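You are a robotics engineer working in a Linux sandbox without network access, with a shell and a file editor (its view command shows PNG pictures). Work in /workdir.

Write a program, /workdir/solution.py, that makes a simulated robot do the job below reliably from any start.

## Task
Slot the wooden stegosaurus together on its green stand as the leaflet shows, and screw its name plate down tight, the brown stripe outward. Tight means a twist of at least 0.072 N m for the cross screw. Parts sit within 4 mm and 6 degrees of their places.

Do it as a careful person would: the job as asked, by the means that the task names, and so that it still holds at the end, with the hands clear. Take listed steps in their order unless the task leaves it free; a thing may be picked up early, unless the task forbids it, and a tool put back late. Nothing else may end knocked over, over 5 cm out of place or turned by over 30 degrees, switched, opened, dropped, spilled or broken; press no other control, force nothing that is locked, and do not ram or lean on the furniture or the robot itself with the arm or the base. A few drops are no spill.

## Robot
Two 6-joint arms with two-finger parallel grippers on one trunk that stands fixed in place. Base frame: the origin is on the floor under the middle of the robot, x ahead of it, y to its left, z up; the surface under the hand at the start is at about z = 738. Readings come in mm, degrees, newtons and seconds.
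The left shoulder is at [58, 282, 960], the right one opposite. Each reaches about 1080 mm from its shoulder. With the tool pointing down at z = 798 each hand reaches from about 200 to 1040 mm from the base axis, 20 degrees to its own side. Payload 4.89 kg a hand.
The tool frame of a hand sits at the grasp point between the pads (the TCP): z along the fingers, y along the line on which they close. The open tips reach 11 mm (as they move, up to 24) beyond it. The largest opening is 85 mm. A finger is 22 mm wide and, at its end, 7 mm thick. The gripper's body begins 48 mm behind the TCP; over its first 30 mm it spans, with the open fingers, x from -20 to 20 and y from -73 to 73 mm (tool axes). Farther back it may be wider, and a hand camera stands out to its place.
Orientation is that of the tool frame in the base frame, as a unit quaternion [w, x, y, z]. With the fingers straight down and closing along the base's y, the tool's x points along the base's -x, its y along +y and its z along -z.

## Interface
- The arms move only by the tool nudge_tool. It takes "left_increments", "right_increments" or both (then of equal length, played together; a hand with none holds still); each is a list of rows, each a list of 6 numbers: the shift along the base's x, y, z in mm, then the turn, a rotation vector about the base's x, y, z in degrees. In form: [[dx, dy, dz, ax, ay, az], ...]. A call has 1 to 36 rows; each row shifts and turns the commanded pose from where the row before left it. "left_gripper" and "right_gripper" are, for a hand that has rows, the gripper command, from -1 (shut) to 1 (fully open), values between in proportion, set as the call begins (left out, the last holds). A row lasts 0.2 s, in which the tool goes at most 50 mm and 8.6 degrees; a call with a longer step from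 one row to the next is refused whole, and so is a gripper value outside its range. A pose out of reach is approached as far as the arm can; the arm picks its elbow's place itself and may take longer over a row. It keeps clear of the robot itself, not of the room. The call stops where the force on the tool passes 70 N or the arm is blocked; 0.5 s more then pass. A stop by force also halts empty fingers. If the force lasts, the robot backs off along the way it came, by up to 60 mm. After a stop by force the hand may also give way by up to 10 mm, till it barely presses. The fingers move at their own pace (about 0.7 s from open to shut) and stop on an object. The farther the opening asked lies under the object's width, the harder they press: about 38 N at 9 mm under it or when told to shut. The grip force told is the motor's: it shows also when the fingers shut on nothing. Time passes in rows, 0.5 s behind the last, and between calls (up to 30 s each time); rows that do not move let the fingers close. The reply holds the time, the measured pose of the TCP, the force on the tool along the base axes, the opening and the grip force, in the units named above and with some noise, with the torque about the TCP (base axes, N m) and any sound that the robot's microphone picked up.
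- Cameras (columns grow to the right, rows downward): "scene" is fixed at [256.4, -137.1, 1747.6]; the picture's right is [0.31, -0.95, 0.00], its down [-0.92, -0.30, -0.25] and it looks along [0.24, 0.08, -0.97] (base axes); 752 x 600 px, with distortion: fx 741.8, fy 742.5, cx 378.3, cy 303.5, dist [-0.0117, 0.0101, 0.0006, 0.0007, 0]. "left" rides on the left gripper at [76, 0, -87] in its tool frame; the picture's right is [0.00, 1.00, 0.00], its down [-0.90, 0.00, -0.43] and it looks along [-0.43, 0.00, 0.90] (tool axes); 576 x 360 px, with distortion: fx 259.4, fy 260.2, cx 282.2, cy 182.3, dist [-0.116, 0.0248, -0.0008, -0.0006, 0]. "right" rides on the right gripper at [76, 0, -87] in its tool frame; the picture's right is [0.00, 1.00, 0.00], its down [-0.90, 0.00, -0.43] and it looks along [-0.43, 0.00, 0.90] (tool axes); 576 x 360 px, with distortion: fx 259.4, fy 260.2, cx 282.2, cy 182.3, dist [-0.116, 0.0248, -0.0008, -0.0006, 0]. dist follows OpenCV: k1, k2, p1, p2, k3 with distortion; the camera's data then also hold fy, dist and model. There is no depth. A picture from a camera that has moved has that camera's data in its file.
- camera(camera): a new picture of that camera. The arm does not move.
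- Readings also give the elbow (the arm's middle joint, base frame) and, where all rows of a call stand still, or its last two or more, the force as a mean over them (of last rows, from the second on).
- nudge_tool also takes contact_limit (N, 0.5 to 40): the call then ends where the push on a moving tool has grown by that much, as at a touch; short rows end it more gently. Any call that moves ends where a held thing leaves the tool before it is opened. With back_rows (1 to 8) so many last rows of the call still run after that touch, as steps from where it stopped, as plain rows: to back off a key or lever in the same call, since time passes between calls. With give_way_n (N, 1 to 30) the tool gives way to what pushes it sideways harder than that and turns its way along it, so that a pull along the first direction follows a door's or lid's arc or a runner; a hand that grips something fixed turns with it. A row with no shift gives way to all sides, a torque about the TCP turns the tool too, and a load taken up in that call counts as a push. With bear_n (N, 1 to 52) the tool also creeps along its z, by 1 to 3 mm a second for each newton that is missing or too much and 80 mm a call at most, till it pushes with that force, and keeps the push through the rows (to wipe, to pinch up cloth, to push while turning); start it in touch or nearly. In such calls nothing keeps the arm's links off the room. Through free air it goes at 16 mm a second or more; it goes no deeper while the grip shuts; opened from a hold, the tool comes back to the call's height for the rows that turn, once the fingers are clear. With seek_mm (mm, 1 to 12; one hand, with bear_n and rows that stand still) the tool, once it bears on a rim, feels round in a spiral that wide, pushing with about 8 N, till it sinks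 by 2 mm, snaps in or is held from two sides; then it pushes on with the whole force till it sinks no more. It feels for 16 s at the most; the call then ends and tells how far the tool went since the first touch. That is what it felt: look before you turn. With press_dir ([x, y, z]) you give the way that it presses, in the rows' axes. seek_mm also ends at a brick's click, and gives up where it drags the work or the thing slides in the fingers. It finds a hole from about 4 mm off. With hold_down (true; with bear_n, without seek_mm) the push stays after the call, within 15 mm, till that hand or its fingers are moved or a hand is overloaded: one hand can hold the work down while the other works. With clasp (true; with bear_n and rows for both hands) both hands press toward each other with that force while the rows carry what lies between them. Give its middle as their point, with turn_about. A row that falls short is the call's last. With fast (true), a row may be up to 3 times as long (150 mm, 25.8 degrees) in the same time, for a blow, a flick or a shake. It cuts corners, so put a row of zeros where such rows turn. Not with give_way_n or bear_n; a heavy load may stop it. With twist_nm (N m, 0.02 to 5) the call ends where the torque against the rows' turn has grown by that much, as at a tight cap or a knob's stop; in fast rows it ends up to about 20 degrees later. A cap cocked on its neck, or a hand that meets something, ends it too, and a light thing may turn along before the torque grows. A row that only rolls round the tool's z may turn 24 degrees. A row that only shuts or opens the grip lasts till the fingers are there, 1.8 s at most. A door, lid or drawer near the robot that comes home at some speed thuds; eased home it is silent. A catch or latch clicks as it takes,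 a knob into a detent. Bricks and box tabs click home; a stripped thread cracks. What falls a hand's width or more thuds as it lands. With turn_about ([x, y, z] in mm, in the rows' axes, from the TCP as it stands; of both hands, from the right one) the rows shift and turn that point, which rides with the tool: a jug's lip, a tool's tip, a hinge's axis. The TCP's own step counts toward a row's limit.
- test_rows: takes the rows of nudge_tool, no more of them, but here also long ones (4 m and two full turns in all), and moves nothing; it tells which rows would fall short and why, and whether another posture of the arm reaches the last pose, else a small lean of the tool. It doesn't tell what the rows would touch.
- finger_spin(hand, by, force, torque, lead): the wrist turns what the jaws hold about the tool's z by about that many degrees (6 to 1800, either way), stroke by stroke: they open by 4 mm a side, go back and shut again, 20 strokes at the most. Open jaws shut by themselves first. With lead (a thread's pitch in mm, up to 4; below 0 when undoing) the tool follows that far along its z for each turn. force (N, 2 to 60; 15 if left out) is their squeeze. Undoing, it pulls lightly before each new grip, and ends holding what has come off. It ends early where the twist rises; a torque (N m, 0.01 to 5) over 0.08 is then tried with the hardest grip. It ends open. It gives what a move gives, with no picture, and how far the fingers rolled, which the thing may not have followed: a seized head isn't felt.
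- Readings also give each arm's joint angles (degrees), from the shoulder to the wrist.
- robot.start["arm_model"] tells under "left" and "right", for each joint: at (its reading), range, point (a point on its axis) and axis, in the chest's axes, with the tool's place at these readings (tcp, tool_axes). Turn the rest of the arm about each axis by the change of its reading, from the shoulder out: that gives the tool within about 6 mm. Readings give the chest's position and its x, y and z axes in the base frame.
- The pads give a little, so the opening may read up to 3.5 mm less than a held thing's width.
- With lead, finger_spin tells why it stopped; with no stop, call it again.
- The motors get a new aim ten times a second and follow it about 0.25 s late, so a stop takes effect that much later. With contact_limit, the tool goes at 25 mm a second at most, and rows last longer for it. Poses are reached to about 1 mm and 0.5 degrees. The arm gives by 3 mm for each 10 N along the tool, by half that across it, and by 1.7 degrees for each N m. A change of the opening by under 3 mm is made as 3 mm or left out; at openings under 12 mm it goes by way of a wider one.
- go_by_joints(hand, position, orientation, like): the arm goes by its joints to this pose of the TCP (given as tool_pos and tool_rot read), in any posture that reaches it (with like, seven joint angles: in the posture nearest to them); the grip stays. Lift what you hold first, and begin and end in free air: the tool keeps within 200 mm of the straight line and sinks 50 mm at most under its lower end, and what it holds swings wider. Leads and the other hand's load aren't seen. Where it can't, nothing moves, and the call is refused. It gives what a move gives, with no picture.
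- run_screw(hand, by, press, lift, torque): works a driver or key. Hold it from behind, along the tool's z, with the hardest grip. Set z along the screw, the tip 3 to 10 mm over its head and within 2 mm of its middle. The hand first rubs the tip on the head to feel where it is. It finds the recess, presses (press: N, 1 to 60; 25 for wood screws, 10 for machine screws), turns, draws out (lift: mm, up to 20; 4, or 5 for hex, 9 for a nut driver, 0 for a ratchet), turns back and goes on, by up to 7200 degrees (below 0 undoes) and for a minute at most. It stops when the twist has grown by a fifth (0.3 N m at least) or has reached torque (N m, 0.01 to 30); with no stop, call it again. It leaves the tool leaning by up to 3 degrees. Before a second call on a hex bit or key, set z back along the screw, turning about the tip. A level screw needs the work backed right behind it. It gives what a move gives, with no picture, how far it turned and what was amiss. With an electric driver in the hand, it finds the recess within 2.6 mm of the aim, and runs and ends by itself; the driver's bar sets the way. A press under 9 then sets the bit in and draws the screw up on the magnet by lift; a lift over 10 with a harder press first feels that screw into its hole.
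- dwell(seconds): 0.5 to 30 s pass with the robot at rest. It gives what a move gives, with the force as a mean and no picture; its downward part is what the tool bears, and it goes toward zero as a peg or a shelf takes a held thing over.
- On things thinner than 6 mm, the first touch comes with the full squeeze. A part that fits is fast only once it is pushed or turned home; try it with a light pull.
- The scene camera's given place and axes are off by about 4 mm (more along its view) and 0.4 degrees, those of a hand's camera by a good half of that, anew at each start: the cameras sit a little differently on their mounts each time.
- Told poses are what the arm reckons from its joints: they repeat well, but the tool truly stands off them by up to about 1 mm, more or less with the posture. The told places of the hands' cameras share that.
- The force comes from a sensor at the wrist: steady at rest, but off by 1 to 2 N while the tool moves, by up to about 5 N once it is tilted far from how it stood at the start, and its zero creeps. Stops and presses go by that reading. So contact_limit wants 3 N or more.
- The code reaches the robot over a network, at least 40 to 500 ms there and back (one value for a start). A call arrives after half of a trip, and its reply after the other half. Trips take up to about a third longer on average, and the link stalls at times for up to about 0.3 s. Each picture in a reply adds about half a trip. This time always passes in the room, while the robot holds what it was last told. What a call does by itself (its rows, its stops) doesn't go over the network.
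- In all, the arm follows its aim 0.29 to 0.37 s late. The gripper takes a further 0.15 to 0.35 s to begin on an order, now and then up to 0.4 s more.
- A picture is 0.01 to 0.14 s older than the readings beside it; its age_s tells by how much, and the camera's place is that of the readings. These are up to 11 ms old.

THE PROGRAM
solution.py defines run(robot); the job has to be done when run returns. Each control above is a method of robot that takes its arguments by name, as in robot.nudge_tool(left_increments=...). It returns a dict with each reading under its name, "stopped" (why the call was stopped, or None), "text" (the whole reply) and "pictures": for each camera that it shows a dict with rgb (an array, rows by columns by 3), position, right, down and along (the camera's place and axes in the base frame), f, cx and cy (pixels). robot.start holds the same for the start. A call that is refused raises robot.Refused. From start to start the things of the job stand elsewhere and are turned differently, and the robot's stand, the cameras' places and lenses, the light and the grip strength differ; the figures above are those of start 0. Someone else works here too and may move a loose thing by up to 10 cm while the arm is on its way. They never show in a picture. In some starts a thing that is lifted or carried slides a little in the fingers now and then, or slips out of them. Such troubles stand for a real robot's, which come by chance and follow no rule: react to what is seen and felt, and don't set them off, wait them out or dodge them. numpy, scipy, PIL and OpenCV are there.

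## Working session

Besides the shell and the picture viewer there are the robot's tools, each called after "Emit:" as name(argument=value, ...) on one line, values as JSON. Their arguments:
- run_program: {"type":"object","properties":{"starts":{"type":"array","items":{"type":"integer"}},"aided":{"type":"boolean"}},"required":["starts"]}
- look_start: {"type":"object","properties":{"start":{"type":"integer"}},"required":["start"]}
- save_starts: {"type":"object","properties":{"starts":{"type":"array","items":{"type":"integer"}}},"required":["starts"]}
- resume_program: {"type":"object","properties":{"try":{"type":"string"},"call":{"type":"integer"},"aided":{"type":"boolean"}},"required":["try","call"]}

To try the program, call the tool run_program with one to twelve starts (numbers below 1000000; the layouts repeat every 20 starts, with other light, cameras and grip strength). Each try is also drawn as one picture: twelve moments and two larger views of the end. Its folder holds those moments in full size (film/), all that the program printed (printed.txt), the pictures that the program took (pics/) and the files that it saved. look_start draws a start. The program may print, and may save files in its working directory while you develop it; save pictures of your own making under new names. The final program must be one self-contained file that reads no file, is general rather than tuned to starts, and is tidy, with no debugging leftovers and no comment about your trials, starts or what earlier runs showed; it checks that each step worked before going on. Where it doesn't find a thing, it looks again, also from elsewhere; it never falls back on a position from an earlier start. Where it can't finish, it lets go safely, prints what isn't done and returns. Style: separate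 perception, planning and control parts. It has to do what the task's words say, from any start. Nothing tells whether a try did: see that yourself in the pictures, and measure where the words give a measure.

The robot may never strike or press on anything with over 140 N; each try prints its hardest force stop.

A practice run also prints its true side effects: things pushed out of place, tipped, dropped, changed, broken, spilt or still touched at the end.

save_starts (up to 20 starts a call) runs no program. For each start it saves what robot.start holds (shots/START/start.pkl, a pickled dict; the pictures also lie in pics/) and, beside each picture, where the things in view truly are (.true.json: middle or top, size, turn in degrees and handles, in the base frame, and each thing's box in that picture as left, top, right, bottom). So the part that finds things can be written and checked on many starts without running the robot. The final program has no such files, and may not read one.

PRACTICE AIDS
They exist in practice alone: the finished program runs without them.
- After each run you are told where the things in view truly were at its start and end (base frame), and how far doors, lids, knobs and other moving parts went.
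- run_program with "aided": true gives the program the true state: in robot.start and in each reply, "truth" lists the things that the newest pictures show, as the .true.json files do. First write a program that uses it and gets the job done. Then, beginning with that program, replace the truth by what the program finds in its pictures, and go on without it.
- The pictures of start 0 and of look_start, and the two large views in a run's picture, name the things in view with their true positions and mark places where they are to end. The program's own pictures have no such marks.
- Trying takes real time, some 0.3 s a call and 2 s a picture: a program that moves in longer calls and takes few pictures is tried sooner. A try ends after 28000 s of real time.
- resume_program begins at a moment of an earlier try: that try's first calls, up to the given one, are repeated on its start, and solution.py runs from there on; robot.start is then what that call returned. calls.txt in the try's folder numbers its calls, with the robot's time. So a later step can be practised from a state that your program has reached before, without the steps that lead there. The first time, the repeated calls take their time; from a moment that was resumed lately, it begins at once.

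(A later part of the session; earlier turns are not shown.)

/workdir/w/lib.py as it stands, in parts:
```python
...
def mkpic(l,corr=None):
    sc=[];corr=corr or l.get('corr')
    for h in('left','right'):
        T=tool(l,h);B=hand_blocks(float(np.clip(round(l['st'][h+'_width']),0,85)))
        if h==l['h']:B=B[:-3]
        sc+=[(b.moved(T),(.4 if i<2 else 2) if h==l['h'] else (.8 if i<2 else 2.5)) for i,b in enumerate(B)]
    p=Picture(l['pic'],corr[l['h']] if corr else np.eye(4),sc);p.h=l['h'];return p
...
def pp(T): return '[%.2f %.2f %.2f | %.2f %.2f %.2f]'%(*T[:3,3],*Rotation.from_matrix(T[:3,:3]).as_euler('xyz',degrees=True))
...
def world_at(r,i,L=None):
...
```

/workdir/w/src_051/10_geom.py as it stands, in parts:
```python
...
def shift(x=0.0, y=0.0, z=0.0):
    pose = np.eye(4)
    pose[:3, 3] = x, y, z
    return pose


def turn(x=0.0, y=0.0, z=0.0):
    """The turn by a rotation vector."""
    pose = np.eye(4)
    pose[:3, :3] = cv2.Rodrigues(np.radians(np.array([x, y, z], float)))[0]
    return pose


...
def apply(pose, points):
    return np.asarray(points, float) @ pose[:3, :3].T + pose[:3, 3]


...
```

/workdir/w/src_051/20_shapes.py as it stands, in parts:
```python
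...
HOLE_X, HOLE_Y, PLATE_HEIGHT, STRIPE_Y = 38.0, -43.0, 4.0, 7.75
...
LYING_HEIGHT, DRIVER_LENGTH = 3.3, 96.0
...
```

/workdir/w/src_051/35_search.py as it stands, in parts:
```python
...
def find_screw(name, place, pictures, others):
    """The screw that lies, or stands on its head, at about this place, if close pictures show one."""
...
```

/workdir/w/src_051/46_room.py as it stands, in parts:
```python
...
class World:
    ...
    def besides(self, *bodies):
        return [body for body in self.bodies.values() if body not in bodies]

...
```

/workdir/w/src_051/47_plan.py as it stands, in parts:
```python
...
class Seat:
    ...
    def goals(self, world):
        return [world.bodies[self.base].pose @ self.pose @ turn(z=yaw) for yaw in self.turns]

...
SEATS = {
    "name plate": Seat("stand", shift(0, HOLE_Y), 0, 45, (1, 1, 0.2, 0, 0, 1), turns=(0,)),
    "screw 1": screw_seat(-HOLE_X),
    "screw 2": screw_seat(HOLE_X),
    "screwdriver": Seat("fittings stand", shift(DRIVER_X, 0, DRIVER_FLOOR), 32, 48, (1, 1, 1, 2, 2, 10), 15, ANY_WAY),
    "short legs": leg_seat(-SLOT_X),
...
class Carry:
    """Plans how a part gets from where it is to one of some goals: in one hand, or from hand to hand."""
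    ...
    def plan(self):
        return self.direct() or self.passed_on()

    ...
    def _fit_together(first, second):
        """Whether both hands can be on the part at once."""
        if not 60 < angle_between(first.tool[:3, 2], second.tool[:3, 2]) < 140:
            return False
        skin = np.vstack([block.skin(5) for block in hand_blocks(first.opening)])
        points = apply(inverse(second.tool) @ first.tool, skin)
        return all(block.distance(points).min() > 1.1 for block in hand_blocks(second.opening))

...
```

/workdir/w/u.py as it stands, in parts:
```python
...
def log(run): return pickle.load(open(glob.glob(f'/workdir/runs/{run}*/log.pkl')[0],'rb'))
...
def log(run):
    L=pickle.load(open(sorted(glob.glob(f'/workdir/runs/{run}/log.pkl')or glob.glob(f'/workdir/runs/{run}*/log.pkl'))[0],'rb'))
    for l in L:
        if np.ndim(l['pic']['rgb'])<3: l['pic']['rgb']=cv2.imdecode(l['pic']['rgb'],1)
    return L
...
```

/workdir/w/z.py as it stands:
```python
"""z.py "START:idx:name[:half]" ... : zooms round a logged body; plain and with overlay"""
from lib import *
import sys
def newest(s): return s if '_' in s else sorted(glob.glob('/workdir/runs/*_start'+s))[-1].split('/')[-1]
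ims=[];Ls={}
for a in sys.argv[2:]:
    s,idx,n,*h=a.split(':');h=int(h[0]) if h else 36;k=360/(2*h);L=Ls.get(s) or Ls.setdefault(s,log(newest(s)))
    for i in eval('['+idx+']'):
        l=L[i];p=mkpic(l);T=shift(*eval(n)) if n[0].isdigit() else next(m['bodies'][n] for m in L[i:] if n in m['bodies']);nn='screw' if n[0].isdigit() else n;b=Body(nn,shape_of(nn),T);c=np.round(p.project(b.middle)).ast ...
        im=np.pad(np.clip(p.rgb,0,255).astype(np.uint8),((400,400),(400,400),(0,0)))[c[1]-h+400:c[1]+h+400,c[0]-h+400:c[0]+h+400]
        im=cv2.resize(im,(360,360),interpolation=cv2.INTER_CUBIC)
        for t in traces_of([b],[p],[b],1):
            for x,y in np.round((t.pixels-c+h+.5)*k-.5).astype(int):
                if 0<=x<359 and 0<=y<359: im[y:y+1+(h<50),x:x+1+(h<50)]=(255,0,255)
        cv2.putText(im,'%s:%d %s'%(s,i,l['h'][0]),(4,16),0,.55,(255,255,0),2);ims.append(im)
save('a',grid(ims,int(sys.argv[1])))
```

View /workdir/w/a.png

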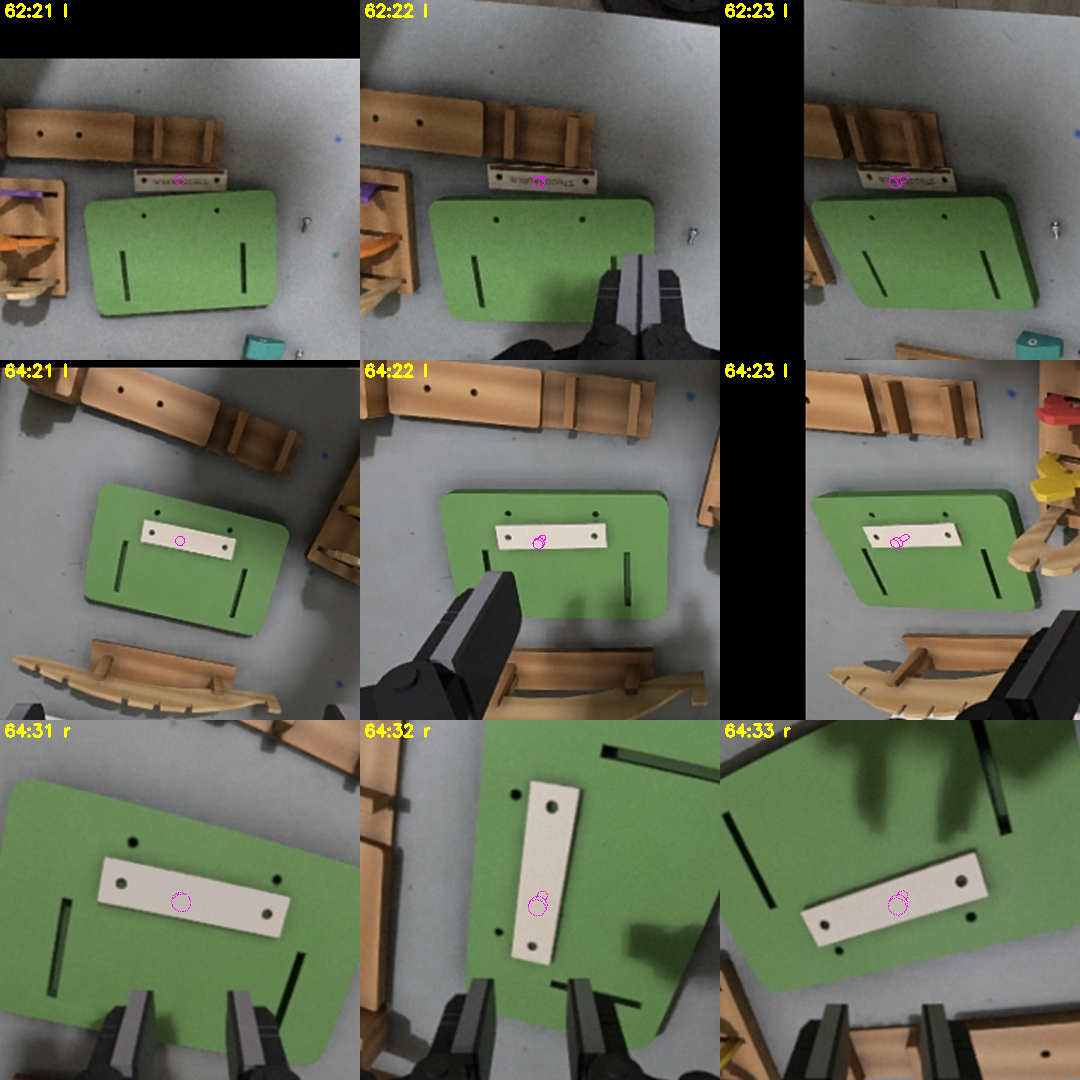

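```bash
cd /workdir/w && sed -n '50,70p' lib.py; sed -n '1,133p' src/35_search.py; grep -n "name plate" src/20_shapes.py; grep -n -A12 "^def name_plate\|^def plate" src/20_shapes.py; grep -n -B1 -A22 "def tint" src/30_vision.py;  grep -n -A6 "^COLOURS\|^HUES\|^TINTS" src/30_vision.py
```

```text
def world_at(r,i,L=None):
    import pickle
    L=L or log(r);l=L[i];st=pickle.load(open('/workdir/runs/%s/start.pkl'%r,'rb'))
    w=World([Hand(s,st) for s in ('left','right')]);w.table=l['table']
    for n,T in l['bodies'].items(): w.bodies[n]=Body(n,shape_of(n),T)
    for n,b in l['bases'].items(): w.bodies[n].base=w.bodies.get(b)
    w.fence_off()
    for a in w.hands:
        a.correction=l['corr'][a.side]
        if a.side in l['loads']: a.load,a.hold=w.bodies[l['loads'][a.side][0]],l['loads'][a.side][1];a.gripped=a.hold
        a.read(l['st'])
    return w


# ======================================================================================
# Perception: finding things
# ======================================================================================

# Evidence from which a thing is taken to be where it was fitted, no other place is tried, and no wider fit.
LIKELY, SURE, CLEAR = 0.24, 0.38, 0.6
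STRIPED = 0.15


class Chart:
    """A square of the table's plan, onto whose levels the pictures are laid."""

    CELL, COARSE = 3.0, 6

    def __init__(self, pictures, middle, span):
        self.pictures, self.count = pictures, int(2 * span / self.CELL / self.COARSE) * self.COARSE
        self.corner = np.asarray(middle, float)[:2] - span
        self._layers, self._levels = {}, {}

    def _layer(self, z):
        """For each picture, the pixel that shows each cell of the level, and that pixel's weight."""
        if z not in self._layers:
            ticks = (np.arange(0, self.count, self.COARSE) + (self.COARSE - 1) / 2) * self.CELL
            x, y = np.meshgrid(ticks + self.corner[0], ticks + self.corner[1])
            self._layers[z] = [np.float32(p.project(np.dstack([x, y, np.full_like(x, z)]))) for p in self.pictures]
        maps = [cv2.resize(coarse, (self.count, self.count)) for coarse in self._layers[z]]
        return [(pixels, sample(picture.open_view, pixels)) for picture, pixels in zip(self.pictures, maps)]

    def level(self, colour, z):
        """For each cell of the level, the share of the pictures that have the colour there."""
        z = 4 * round(z / 4)
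        if (colour, z) not in self._levels:
            self._levels = {key: level for key, level in self._levels.items() if key[0] == colour}
            layer = self._layer(z)
            votes = sum(sample(p.tint(colour), pixels) * weight for p, (pixels, weight) in zip(self.pictures, layer))
            self._levels[colour, z] = votes / (sum(weight for _, weight in layer) + 0.7)
        return self._levels[colour, z]

    def fill(self, shape, pose):
        """The share of the shape at this pose that has its colour."""
        points = apply(pose, shape.faces[::max(1, len(shape.faces) // 40)])
        cells = np.clip(np.int32(np.round((points[:, :2] - self.corner) / self.CELL)), 0, self.count - 1)
        return np.mean([self.level(shape.colour, z)[row, column] for (column, row), z in zip(cells, points[:, 2])])

    def _match(self, colour, points, weights):
        total = np.zeros((self.count, self.count), np.float32)
        for (x, y, z), weight in zip(points, weights):
            dx, dy = (int(np.clip(round(v / self.CELL), 1 - self.count, self.count - 1)) for v in (x, y))
            here = np.s_[max(-dy, 0):self.count - max(dy, 0), max(-dx, 0):self.count - max(dx, 0)]
            there = np.s_[max(dy, 0):self.count + min(dy, 0), max(dx, 0):self.count + min(dx, 0)]
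            total[here] += np.float32(weight) * self.level(colour, z)[there]
        return total

    @staticmethod
    def _probes(shape, rest):
        """Some points in a shape at this pose and some just outside it, with the weights that their colour has."""
        random = np.random.default_rng(0)
        halo = shape.points + 7 * unit(shape.left + shape.right)
        halo = halo[cdist(halo, shape.cloud).min(1) > 6]
        inside = np.vstack([shape.faces, shape.points - unit(shape.left + shape.right)])
        if not shape.tinted.all():
            inside = shape.points[shape.tinted]
        lowest = apply(rest, shape.points)[:, 2].min()
        inside, halo = (random.permutation(p[p[:, 2] < lowest + 105])[:70] for p in (apply(rest, inside), apply(rest, halo)))
        return np.vstack([inside, halo]), np.r_[np.full(len(inside), 1 / len(inside)), np.full(len(halo), -0.8 / len(halo))]

    @staticmethod
    def _best(scored, count):
        """Of pairs of a score and a pose, the best poses that lie well apart."""
        chosen = []
        for score, pose in sorted(scored, key=lambda pair: -pair[0])[:40 * count]:
            if len(chosen) < count and score > 0.05 and not any(is_near(pose, other, 16, 28) for other in chosen):
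                chosen.append(pose)
        return chosen

    def guesses(self, shape, rest, count):
        """The poses, turned and shifted from the resting one, at which the shape best fills a patch of its colour."""
        (points, weights), peaks = self._probes(shape, rest), []
        for yaw in np.arange(0, 360, 6 if shape.radius > 60 else 15):
            score = self._match(shape.colour, apply(turn(z=yaw), points), weights)
            for _ in range(count):
                _, best, _, cell = cv2.minMaxLoc(score)
                peaks.append((best, shift(*(self.corner + self.CELL * np.array(cell))) @ turn(z=yaw) @ rest))
                cv2.circle(score, cell, 6, -1, -1)
        return self._best(peaks, count)

    def _volume(self, colour, table, others):
        """The levels from just under the table upward, indexed by x, y and z, and the place of their first cell.

        What the table and the other bodies of that colour take up counts against a thing.
        """
        origin = np.r_[self.corner, 4 * round(table / 4) - 8]
        volume = np.dstack([self.level(colour, origin[2] + z).T for z in range(0, 190, 4)])
        for other in (other for other in others if other.shape.colour == colour):
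            taken = np.zeros(volume.shape, bool)
            taken[self._cells(other.cloud, origin, volume)] = True
            volume[ndimage.binary_dilation(taken, iterations=3)] = 0
        volume = ndimage.gaussian_filter(volume, 0.7, mode="constant")
        volume[:, :, 0] = -1
        return volume, origin

    def _cells(self, points, origin, volume):
        cells = np.int32(np.rint((points - origin) / (self.CELL, self.CELL, 4)))
        return tuple(np.moveaxis(np.clip(cells, 0, np.array(volume.shape) - 1), -1, 0))

    def tumbles(self, shape, table, others, count):
        """The poses, at any height and any way up, at which the shape best fills a patch of its colour."""
        def scores_of(turns, places):
            values = volume[self._cells(points @ turns.transpose(0, 2, 1) + places[:, None], origin, volume)]
            return np.where(weights > 0, values, np.maximum(values, 0)) @ weights

        def random_turns(number, spread):
            return Rotation.from_rotvec(random.normal(0, spread, (number, 3)), degrees=True).as_matrix()

        random, (volume, origin) = np.random.default_rng(0), self._volume(shape.colour, table, others)
        points, weights = self._probes(shape, shift(*-shape.middle))
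        odds = np.maximum(volume.ravel(), 1e-3).astype(float) ** 4
        seeds = np.transpose(np.unravel_index(random.choice(len(odds), 12000, p=odds / odds.sum()), volume.shape))
        turns = random_turns(len(seeds), 200)
        places = origin + seeds * (self.CELL, self.CELL, 4) - np.einsum("nij,nj->ni", turns, random.choice(points[weights > 0], len(seeds)))
        scores = scores_of(turns, places)
        for number, step in zip(np.geomspace(1500, 300, 60).astype(int), np.geomspace(5, 1, 60)):
            kept = np.argsort(-scores)[:number]
            turns, places, scores = turns[kept], places[kept], scores[kept]
            trial = random_turns(number, 130 * step / shape.radius) @ turns, places + random.normal(0, step, (number, 3))
            trial_scores = scores_of(*trial)
            better = trial_scores > scores
            turns[better], places[better], scores[better] = trial[0][better], trial[1][better], trial_scores[better]
        poses = [frame(place, axes[:, 2], axes[:, 1]) @ shift(*-shape.middle) for place, axes in zip(places, turns)]
        return self._best(zip(scores, poses), count)

284:HOLDERS = {**RACKED, "backbone": "backbone rest", "name plate": "fittings stand", "screwdriver": "fittings stand"}
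311:    "name plate": plate_shape(),
249:def plate_shape():
250-    """Of the thin plate, only the face that is turned to the camera shows clear edges."""
251-    shape, loops = Shape("cream"), [rectangle(96, 22), *[circle(5.5, x) for x in (-HOLE_X, HOLE_X)]]
252-    shape.blocks = Shape().prism(loops[0], 0, PLATE_HEIGHT, holes=loops[1:]).blocks
253-    for loop in loops:
254-        shape.mark(loop, PLATE_HEIGHT).mark(loop, 0, turn(x=180))
255-    return shape.mark(rectangle(92, 4, 0, -STRIPE_Y), PLATE_HEIGHT).done()
256-
257-
258-SCREW_LENGTH, SHANK_LENGTH, SHANK, SCREW_HEAD, THREAD_DEPTH, THREAD_PITCH = 16.0, 12.0, 4.0, 9.0, 5.0, 0.8
259-LYING_HEIGHT, DRIVER_LENGTH = 3.3, 96.0
260-
261-
102-
103:    def tint(self, colour):
104-        """For each pixel, from 0 to 1, how well it has this colour."""
105-        if colour not in self._tints:
106-            hue, saturation, value = cv2.split(cv2.cvtColor(cv2.GaussianBlur(self.rgb, (0, 0), 0.7), cv2.COLOR_RGB2HSV))
107-            first, last, low, high, dim = COLOURS[colour]
108-            hue = (hue + 30) % 360 - 30
109-            match = ramp(hue, first - 1.5, first + 1.5) * ramp(hue, last + 1.5, last - 1.5) * ramp(value, 0.8 * dim, 1.2 * dim)
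110-            match *= ramp(saturation, low - 0.05, low + 0.05) * ramp(saturation, high + 0.1, high)
111-            self._tints = dict(list(self._tints.items())[-2:] + [(colour, match)])
112-        return self._tints[colour]
113-
114-
115-class Trace:
116-    """A body's edges as a picture should show them, and what that picture has across each of them."""
117-
118-    STEP = 0.5
119-
120-    def __init__(self, body, picture, others, reach):
121-        shape, rotation = body.shape, body.pose[:3, :3]
122-        self.body, self.picture = body, picture
123-        sight = unit(apply(inverse(body.pose), picture.eye) - shape.points)
124-        left, right = (sight * shape.left).sum(1), (sight * shape.right).sum(1)
125-        outline = (left > 0) != (right > 0)
```

```bash
cd /workdir/w && cat > t55.py <<'E'
from lib import *
L=log('051_start64'); w=world_at('051_start64',48,L); p=w.bodies['name plate']; print(pp(p.pose), w.table)
s=SEATS['name plate']
for pose in [p.pose, shift(693,151,w.table+4)@turn(z=94)@turn(x=180), shift(586,-30,w.table+20)@turn(z=78)@turn(x=180)]:
    p.pose=pose
    c=Carry(w,p,s.goals(w),s.rise)
    print([(h.side[0],round(g.cost),round(c.taking(h,g),1)) for h,g in c.options if c.taking(h,g)<1e9])
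    print([(h.side[0],round(g.cost),round(c.putting(h,g)[0],1)) for h,g in c.options if c.putting(h,g)[0]<1e9])
    print(c.plan())
    tk=[(h,g) for h,g in c.options if c.taking(h,g)<1e9]; pt=[(h,g) for h,g in c.options if c.putting(h,g)[0]<1e9]
    print('fit', sum(c._fit_together(a[1],b[1]) for a in tk for b in pt if a[0] is not b[0]))
E
python t55.py
```

```text
[693.11 150.68 734.73 | 179.63 -0.40 94.01] 730.0733453712345
[('l', 0, np.float64(0.4)), ('r', 0, np.float64(0.9)), ('l', 0, np.float64(0.5)), ('r', 0, np.float64(0.6)), ('l', 3, np.float64(1.7)), ('r', 3, np.float64(2.3)), ('l', 3, np.float64(1.8)), ('r', 3, np.float64(2.0)), ('l', 3, np.float64(0.4)), ('r', 3, np.float64(0.8)), ('l', 3, np.float64(0.5)), ('r', 3, np.float64(0.5)), ('l', 6, np.float64(0.5)), ('l', 6, np.float64(0.4)), ('l', 6, np.float64(0.3)), ('r', 6, np.float64(0.6)), ('l', 6, np.float64(0.7)), ('r', 6, np.float64(0.3)), ('l', 9, np.float64(0.5)), ('l', 9, np.float64(0.4)), ('l', 9, np.float64(0.3)), ('r', 9, np.float64(0.6)), ('l', 9, np.float64(2.4)), ('l', 9, np.float64(2.4)), ('l', 9, np.float64(1.5)), ('r', 9, np.float64(1.6)), ('l', 9, np.float64(1.9)), ('r', 9, np.float64(1.4))]
[('l', 0, np.float64(1.7)), ('r', 0, np.float64(1.9)), ('l', 0, np.float64(1.8)), ('r', 0, np.float64(1.5)), ('l', 3, np.float64(1.6)), ('r', 3, np.float64(1.9)), ('l', 3, np.float64(1.8)), ('r', 3, np.float64(1.5)), ('l', 3, np.float64(1.7)), ('r', 3, np.float64(1.9)), ('l', 3, np.float64(1.8)), ('r', 3, np.float64(1.5)), ('l', 6, np.float64(1.2)), ('r', 6, np.float64(1.6)), ('l', 6, np.float64(1.6)), ('r', 6, np.float64(1.3)), ('l', 9, np.float64(1.5)), ('r', 9, np.float64(1.3)), ('l', 9, np.float64(1.3)), ('r', 9, np.float64(1.6)), ('l', 9, np.float64(1.7)), ('r', 9, np.float64(1.3)), ('l', 9, np.float64(1.3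)), ('r', 9, np.float64(1.7)), ('l', 9, np.float64(1.7)), ('r', 9, np.float64(1.3))]
None
fit 152
[('l', 0, np.float64(0.4)), ('r', 0, np.float64(0.9)), ('l', 0, np.float64(0.5)), ('r', 0, np.float64(0.6)), ('l', 3, np.float64(1.5)), ('r', 3, np.float64(2.2)), ('l', 3, np.float64(1.7)), ('r', 3, np.float64(1.9)), ('l', 3, np.float64(0.4)), ('r', 3, np.float64(0.8)), ('l', 3, np.float64(0.5)), ('r', 3, np.float64(0.5)), ('l', 6, np.float64(0.5)), ('l', 6, np.float64(0.4)), ('l', 6, np.float64(0.5)), ('r', 6, np.float64(0.7)), ('l', 6, np.float64(0.9)), ('r', 6, np.float64(0.5)), ('l', 9, np.float64(0.5)), ('l', 9, np.float64(0.4)), ('l', 9, np.float64(0.3)), ('r', 9, np.float64(0.6)), ('l', 9, np.float64(2.7)), ('r', 9, np.float64(2.4)), ('l', 9, np.float64(2.2)), ('l', 9, np.float64(2.2)), ('l', 9, np.float64(1.6)), ('r', 9, np.float64(1.7)), ('l', 9, np.float64(2.0)), ('r', 9, np.float64(1.5))]
[('l', 0, np.float64(1.7)), ('r', 0, np.float64(1.9)), ('l', 0, np.float64(1.8)), ('r', 0, np.float64(1.5)), ('l', 3, np.float64(1.6)), ('r', 3, np.float64(1.9)), ('l', 3, np.float64(1.8)), ('r', 3, np.float64(1.5)), ('l', 3, np.float64(1.7)), ('r', 3, np.float64(1.9)), ('l', 3, np.float64(1.8)), ('r', 3, np.float64(1.5)), ('l', 6, np.float64(1.2)), ('r', 6, np.float64(1.6)), ('l', 6, np.float64(1.6)), ('r', 6, np.float64(1.3)), ('l', 9, np.float64(1.5)), ('r', 9, np.float64(1.3)), ('l', 9, np.float64(1.3)), ('r', 9, np.float64(1.6)), ('l', 9, np.float64(1.7)), ('r', 9, np.float64(1.3)), ('l', 9, np.float64(1.3)), ('r', 9, np.float64(1.7)), ('l', 9, np.float64(1.7)), ('r', 9, np.float64(1.3))]
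None
fit 160
[('l', 0, np.float64(1.6)), ('r', 0, np.float64(1.9)), ('l', 0, np.float64(1.8)), ('r', 0, np.float64(1.6)), ('l', 3, np.float64(1.7)), ('r', 3, np.float64(1.9)), ('l', 3, np.float64(1.8)), ('r', 3, np.float64(1.5)), ('l', 3, np.float64(1.6)), ('r', 3, np.float64(1.9)), ('l', 3, np.float64(1.8)), ('r', 3, np.float64(1.6)), ('l', 6, np.float64(2.1)), ('r', 6, np.float64(2.9)), ('l', 6, np.float64(1.4)), ('r', 6, np.float64(1.3)), ('l', 6, np.float64(1.4)), ('r', 6, np.float64(1.6)), ('l', 6, np.float64(1.8)), ('r', 6, np.float64(1.3)), ('l', 9, np.float64(1.1)), ('r', 9, np.float64(1.4)), ('l', 9, np.float64(1.5)), ('r', 9, np.float64(1.1)), ('l', 9, np.float64(1.4)), ('r', 9, np.float64(2.0)), ('l', 9, np.float64(1.5)), ('r', 9, np.float64(1.3)), ('l', 9, np.float64(1.1)), ('r', 9, np.float64(1.2)), ('l', 9, np.float64(1.5)), ('r', 9, np.float64(1.0))]
[('l', 0, np.float64(1.7)), ('r', 0, np.float64(1.9)), ('l', 0, np.float64(1.8)), ('r', 0, np.float64(1.5)), ('l', 3, np.float64(1.6)), ('r', 3, np.float64(1.9)), ('l', 3, np.float64(1.8)), ('r', 3, np.float64(1.5)), ('l', 3, np.float64(1.7)), ('r', 3, np.float64(1.9)), ('l', 3, np.float64(1.8)), ('r', 3, np.float64(1.5)), ('l', 6, np.float64(1.2)), ('r', 6, np.float64(1.6)), ('l', 6, np.float64(1.6)), ('r', 6, np.float64(1.3)), ('l', 9, np.float64(1.5)), ('r', 9, np.float64(1.3)), ('l', 9, np.float64(1.3)), ('r', 9, np.float64(1.6)), ('l', 9, np.float64(1.7)), ('r', 9, np.float64(1.3)), ('l', 9, np.float64(1.3)), ('r', 9, np.float64(1.7)), ('l', 9, np.float64(1.7)), ('r', 9, np.float64(1.3))]
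None
fit 176
```

```bash
cd /workdir/w && grep -l "inspected name plate" ../runs/04*/out.txt ../runs/05*/out.txt | while read f; do echo $f; grep -A1 "inspected name plate" $f | cut -c1-110; done; python z.py 3 "75:86,87,88:692,-2,750:40" "71:80,81,82:493,36,766:40"; grep -n -A8 "^COLOURS" src/*.py
```

```text
../runs/051_start71/out.txt
 776.6 c289 p83 inspected name plate 0.58 [0.24 -0.30 -0.03 | 0.00 0.00 -0.24]
 799.5 c301 p89 screw [323.11  31.66 751.87] 0.10 [309.00 37.73 750.24 | 0.00 -78.00 172.28]
--
1415.8 c493 p179 inspected name plate 0.60 [0.31 -0.29 -0.02 | -0.00 0.00 -0.32]
1446.7 c506 p185 screw [324.61 -68.84 751.87] 0.07 [326.22 -66.87 750.22 | -0.00 -78.00 86.86]
--
2037.5 c701 p275 inspected name plate 0.59 [0.29 -0.30 0.01 | -0.00 0.00 -0.34]
2063.7 c713 p281 screw [321.61  96.16 751.87] 0.14 [322.57 98.55 750.24 | 0.00 -78.00 5.24]
../runs/051_start75/out.txt
 653.3 c249 p89 inspected name plate 0.57 [-1.03 1.17 -0.02 | 0.00 0.00 0.22]
 653.3 c249 p89 STEP fit screw 2
src/20_shapes.py:7:COLOURS = {
src/20_shapes.py-8-    "green": (86, 114, 0.25, 1.0, 30),
src/20_shapes.py-9-    "teal": (148, 186, 0.25, 1.0, 20),
src/20_shapes.py-10-    "blue": (200, 237, 0.25, 1.0, 20),
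src/20_shapes.py-11-    "purple": (248, 302, 0.25, 1.0, 20),
src/20_shapes.py-12-    "red": (-7, 14, 0.50, 1.0, 30),
src/20_shapes.py-13-    "orange": (20, 32, 0.65, 1.0, 40),
src/20_shapes.py-14-    "yellow": (38, 56, 0.62, 1.0, 40),
src/20_shapes.py-15-    "ply": (30.5, 52, 0.30, 0.56, 40),
```

View /workdir/w/a.png

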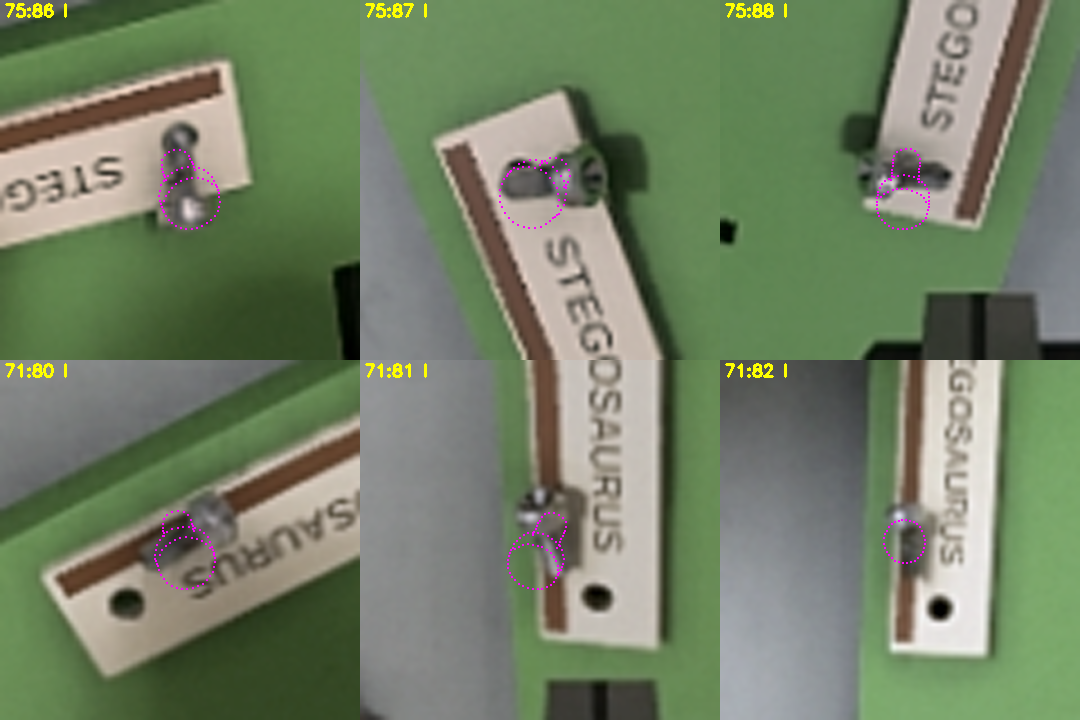

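```bash
cd /workdir/w && cat > t56.py <<'E'
from lib import *
import lib,time
lib.note=lambda *a: print('  ',*[pp(x) if isinstance(x,np.ndarray) and x.shape==(4,4) else '%.2f'%x if isinstance(x,float) else x for x in a])
for r,idx,name in (('051_start75',[86,87,88],'screw 1'),('051_start71',[80,81,82],'screw 2'),('051_start71',[80,81,82],'screw 1')):
    L=log(r); w=world_at(r,idx[-1]+1,L); P=[mkpic(L[i]) for i in idx]; plate=w.bodies['name plate']; t=time.time()
    print(r,name)
    for place in apply(plate.pose, [(x, 0, PLATE_HEIGHT + LYING_HEIGHT) for x in range(-42, 43, 12)]):
        find_screw(name,place,P,w.besides(w.bodies[name]))
    print(time.time()-t)
E
python t56.py
```

```text
051_start75 screw 1
   screw [686.01   1.38 756.13] 0.47 [683.36 -3.53 754.42 | 0.00 -78.00 -169.76]
   screw [689.39 -10.13 756.11] 0.48 [683.68 -3.76 754.42 | 0.00 -78.00 -168.57]
   screw [692.78 -21.64 756.1 ] 0.16 [684.99 -28.39 754.37 | 0.00 -78.00 -158.69]
   screw [696.16 -33.16 756.09] 0.18 [710.04 -37.55 754.41 | 0.00 -78.00 9.69]
   screw [699.55 -44.67 756.07] 0.18 [711.10 -41.37 754.38 | -0.00 -78.00 12.15]
   screw [702.93 -56.18 756.06] 0.15 [713.58 -50.03 754.36 | 0.00 -78.00 6.41]
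   screw [706.32 -67.7  756.05] 0.38 [714.03 -72.59 754.41 | -0.00 -78.00 14.39]
   screw [709.7  -79.21 756.03] 0.41 [704.48 -72.19 754.38 | 0.00 -78.00 94.95]
65.93783473968506
051_start71 screw 2
   screw [504.59 102.06 771.78] 0.38 [510.45 104.69 770.12 | -0.00 -78.00 0.26]
   screw [503.99  90.08 771.76] 0.32 [504.94 98.35 784.50 | 180.00 0.00 0.17]
   screw [503.39  78.09 771.75] 0.18 [493.10 75.17 770.09 | 0.00 -78.00 -179.27]
   screw [502.79  66.11 771.74] 0.14 [513.57 70.45 770.05 | 0.00 -78.00 -2.46]
   screw [502.18  54.12 771.73] 0.18 [491.14 47.79 770.11 | 0.00 -78.00 -177.09]
   screw [501.58  42.14 771.71] 0.22 [506.58 35.31 770.09 | 0.00 -78.00 3.10]
   screw [500.98  30.15 771.7 ] 0.41 [505.97 22.82 770.04 | 0.00 -78.00 -1.26]
   screw [500.38  18.17 771.69] 0.46 [505.37 15.33 770.05 | 0.00 -78.00 -19.05]
59.20673394203186
051_start71 screw 1
   screw [504.59 102.06 771.78] 0.38 [510.45 104.61 770.11 | -0.00 -78.00 -0.04]
   screw [503.99  90.08 771.76] 0.34 [504.84 98.34 784.50 | 180.00 0.00 0.40]
   screw [503.39  78.09 771.75] 0.18 [493.10 75.17 770.09 | 0.00 -78.00 -179.27]
   screw [502.79  66.11 771.74] 0.14 [513.57 70.45 770.05 | 0.00 -78.00 -2.46]
   screw [502.18  54.12 771.73] 0.18 [491.14 47.79 770.11 | 0.00 -78.00 -177.09]
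   screw [501.58  42.14 771.71] 0.23 [506.58 35.31 770.09 | 0.00 -78.00 3.10]
   screw [500.98  30.15 771.7 ] 0.40 [511.20 24.63 770.05 | 0.00 -78.00 -2.56]
   screw [500.38  18.17 771.69] 0.45 [505.29 15.27 770.04 | -0.00 -78.00 -19.08]
64.17153739929199
```

```bash
cd /workdir/w && cat src/50_control.py
```

```text
# ======================================================================================
# Control: moving the arms
# ======================================================================================

class Trouble(Exception):
    """A step didn't work out."""


class Missing(Trouble):
    """A thing isn't where it was taken to be."""

    def __init__(self, body):
        super().__init__(f"the {body.name} isn't where it was")
        body.lost = True


class Arm(Hand):
    """A hand that can be moved. Its aim is the commanded pose, which the measured one scatters about."""

    GIVE = 0.4

    def __init__(self, side, robot):
        super().__init__(side, robot.start)
        self.robot, self.partner = robot, None
        self.aim, self.ordered, self.retreat = self.pose, self.width, []

    @property
    def pinning(self):
        """Whether the hand holds something down; it then knows its retreat."""
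        return bool(self.retreat)

    def call(self, control, **arguments):
        try:
            reply = getattr(self.robot, control)(**arguments)
        except self.robot.Refused as refusal:
            raise Trouble(f"{control} was refused: {refusal}") from refusal
        self.read(reply)
        self.aim, self.retreat = self.pose, []
        for arm in (self, self.partner):
            load, stopped = arm.load, reply["stopped"] or ""
            if load and (reply[f"{arm.side}_width"] < 1.5 or ("left the tool" in stopped and f"{arm.partner.side} hand" not in stopped)):
                arm.read(reply)
                arm.load = arm.hold = arm.bound = None
                raise Missing(load)
        return reply

    def play(self, rows, opening=None, **options):
        """Plays rows of increments, and tells why they were stopped, or None."""
        if opening is not None:
            self.ordered = opening
            options[f"{self.side}_gripper"] = float(np.clip(2 * opening / FULL_OPENING - 1, -1, 1))
        rows = np.array(rows, float).tolist()
        for first in range(0, len(rows), 36):
            stopped = self.call("nudge_tool", **{f"{self.side}_increments": rows[first:first + 36]}, **options)["stopped"]
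            if stopped:
                return stopped
        return None

    def follow(self, corners, step=42.0, **options):
        """Goes through these poses on straight lines, and tells why it was stopped, or None."""
        poses = [self.aim]
        for corner in corners:
            if len(poses) == 1 or max(gap(poses[-1], corner)) > 0.01:
                poses += self.chain.way(poses[-1], corner, step, 8.0)
        told = [pose @ inverse(self.offset) for pose in poses]
        rows = [np.r_[b[:3, 3] - a[:3, 3], rotation_between(a, b)] for a, b in zip(told, told[1:])]
        stopped = self.play(rows + [np.zeros(6)] * (len(rows) > 1), **options)
        reached = min(poses, key=lambda pose: sum(gap(pose, self.pose))) if stopped else poses[-1]
        if is_near(reached, self.pose, 1.5, 0.8):
            self.aim = blend(reached, self.pose, 0.25)
        elif not stopped and norm(self.force) > 4:
            self.aim = reached
        return stopped

    def move(self, *corners, **options):
        """Goes through free air."""
        stopped = self.follow(corners, **options)
        if stopped or not is_near(self.pose, corners[-1], 8, 4):
            raise Trouble(f"the {self.side} arm didn't get there ({stopped or 'it fell short'})")

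    def lift(self, height=Carry.LIFT):
        self.move(raised(self.pose, height), step=10.0)

    def weigh(self):
        aim = self.aim
        self.call("dwell", seconds=0.8)
        self.aim = aim
        return self.force

    def set_fingers(self, opening):
        if max(abs(opening - self.width), abs(opening - self.ordered)) > 1.5:
            aim = self.aim
            if not self.play([np.zeros(6)], opening):
                self.aim = aim

    def feel(self, goal, step=5.0, limit=4.0):
        """Goes gently toward the goal, and tells whether a touch ended that."""
        return bool(self.follow([goal], step, contact_limit=limit))

    def settle(self, goal, way=-UP):
        """Gets in line with the goal and comes to it along this way; tells whether a touch ended that."""
        left = (goal[:3, 3] - self.pose[:3, 3]) @ way
        return self.feel(shift(*(-0.7 * left * way)) @ goal) or self.feel(goal, 3.0)

    def bear(self, force, stroke=np.zeros(3), **options):
        """Pushes down with that force, and meanwhile slides by the stroke."""
        aim = shift(*stroke) @ self.aim
        if not self.play([np.r_[stroke / 3, 0, 0, 0]] * 3 + [np.zeros(6)] * 3, bear_n=force, press_dir=[0, 0, -1], **options):
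            self.aim = raised(aim, self.pose[2, 3] - aim[2, 3] - self.GIVE * self.force[2])

    def unpin(self):
        if self.pinning:
            self.move(*self.retreat, step=10.0)

    def grasp(self, part, grip):
        """Shuts the fingers, which square the part between them, and tells whether they hold it."""
        if grip.low and grip.width > 15:
            self.set_fingers(grip.width - 2)
        self.set_fingers(0)
        note("grasp", part.name, self.width, grip.width, self.force) #DEV
        if not grip.holds_at(self.width):
            return False
        miss = inverse(part.pose @ grip.tool) @ self.pose
        self.hold = inverse(grip.tool @ shift(miss[0, 3], 0, miss[2, 3]) @ turn(y=rotation_between(np.eye(4), miss)[1]))
        self.load, self.gripped, part.pose, part.base = part, self.hold, self.pose @ self.hold, None
        return True

    def let_go(self, room=13.0):
        self.load = self.hold = self.bound = None
        self.set_fingers(self.width + room)


class Rig:
    """Both arms in their world."""

    def __init__(self, robot):
        self.robot = robot
        self.arms = left, right = Arm("left", robot), Arm("right", robot)
        left.partner, right.partner = right, left
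        self.world = World(self.arms)

    def picture(self, arm):
        data = self.robot.camera(camera=arm.side)["pictures"][arm.side]
        return Picture(data, arm.correction, arm.screens(self.world.other(arm)))

    def free_arms(self):
        return [arm for arm in self.arms if not arm.load]

    def make_room(self, arm, place):
        """Parks the other arm if it is near a place where this one has to work."""
        other = self.world.other(arm)
        if other.outward * (other.pose[1, 3] - place[1]) < 330:
            self.park(other)

    def step_out(self, arm):
        """Takes a hand from under or behind the other arm, and tells whether it was there."""
        way = Room(self.world, arm).way_out()
        if way:
            arm.move(*way)
        return bool(way)

    def park(self, arm, far=False):
        """Takes the arm out of the other one's way."""
        goal = self.world.parking(arm, far)
        while gap(arm.pose, goal)[0] > 20 and gap(arm.pose, self.world.parking(arm, far=True))[0] > 20:
            route = Room(self.world, arm).route(goal)
            if route:
                arm.move(*route)
            elif not self.step_out(arm):
                raise Trouble(f"the {arm.side} arm has no way out")

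    def travel(self, arm, goal, **options):
        """Takes the arm to a pose by a free way; the other arm makes room if it has to."""
        route = Room(self.world, arm).route(goal)
        if not route and self.step_out(arm):
            route = Room(self.world, arm).route(goal)
        for far in (False, True):
            if not route:
                self.park(self.world.other(arm), far)
                route = Room(self.world, arm).route(goal)
        if not route:
            raise Trouble(f"the {arm.side} arm has no free way")
        arm.move(*route, **options)

    def look(self, arm, points, stations, **options):
        """A list with a picture of the points from one of the stations; empty where none can be had."""
        goal = Room(self.world, arm).viewpoint(np.atleast_2d(points), stations, **options)
        if goal is None and self.step_out(arm):
            goal = Room(self.world, arm).viewpoint(np.atleast_2d(points), stations, **options)
        if goal is None:
            return []
        with contextlib.suppress(Trouble):
            self.travel(arm, goal)
        return [self.picture(arm)] if is_near(arm.pose, goal, 60, 15) else []

    def bear_on(self, arm, part, force):
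        """Sets the shut fingers on top of a part, where they go on pushing; tells whether they do."""
        arm.set_fingers(0)
        self.step_out(arm)
        room = Room(self.world, arm)
        for entry, pose in itertools.islice(pressing_ways(room, part), 40):
            if room.route(entry):
                self.travel(arm, entry)
                if not arm.feel(pose) and arm.feel(raised(pose, -26), 1.2, 4.0):
                    arm.bear(force, hold_down=True)
                    arm.retreat = [raised(arm.pose, 10), entry]
                else:
                    arm.move(raised(arm.pose, 10), entry, step=10.0)
                note("bear", part.name, arm.side, inverse(part.pose) @ pose @ shift(z=24), arm.pose[:3, 3] - pose[:3, 3], arm.force) #DEV
                break
        return arm.pinning

    def steady(self, arm, part):
        """Has the arm hold the work down against a push or a pull on the part, and tells whether it does."""
        anchors = [self.world.bodies[name] for name in ANCHORS.get(part.name, ("stand",)) if not arm.load]
        return arm.pinning or any(self.bear_on(arm, anchor, 18.0) for anchor in anchors)

    def back_off(self):
        """After a mishap, takes the hands up from what they are at."""
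        for arm in self.arms:
            arm.bound = None
            with contextlib.suppress(Trouble):
                arm.unpin()
                if not arm.load and 1.5 < arm.width < FULL_OPENING - 13:
                    arm.let_go()
                room = Room(self.world, arm)
                if room.clearance(arm.pose) < Room.MARGIN:
                    ways = [raised(arm.pose, 30), arm.pose @ shift(z=-30), raised(arm.pose, 15)]
                    arm.feel(next((pose for pose in ways if room.clearance(pose) > -3), ways[0]), 4.0, 15.0)
```

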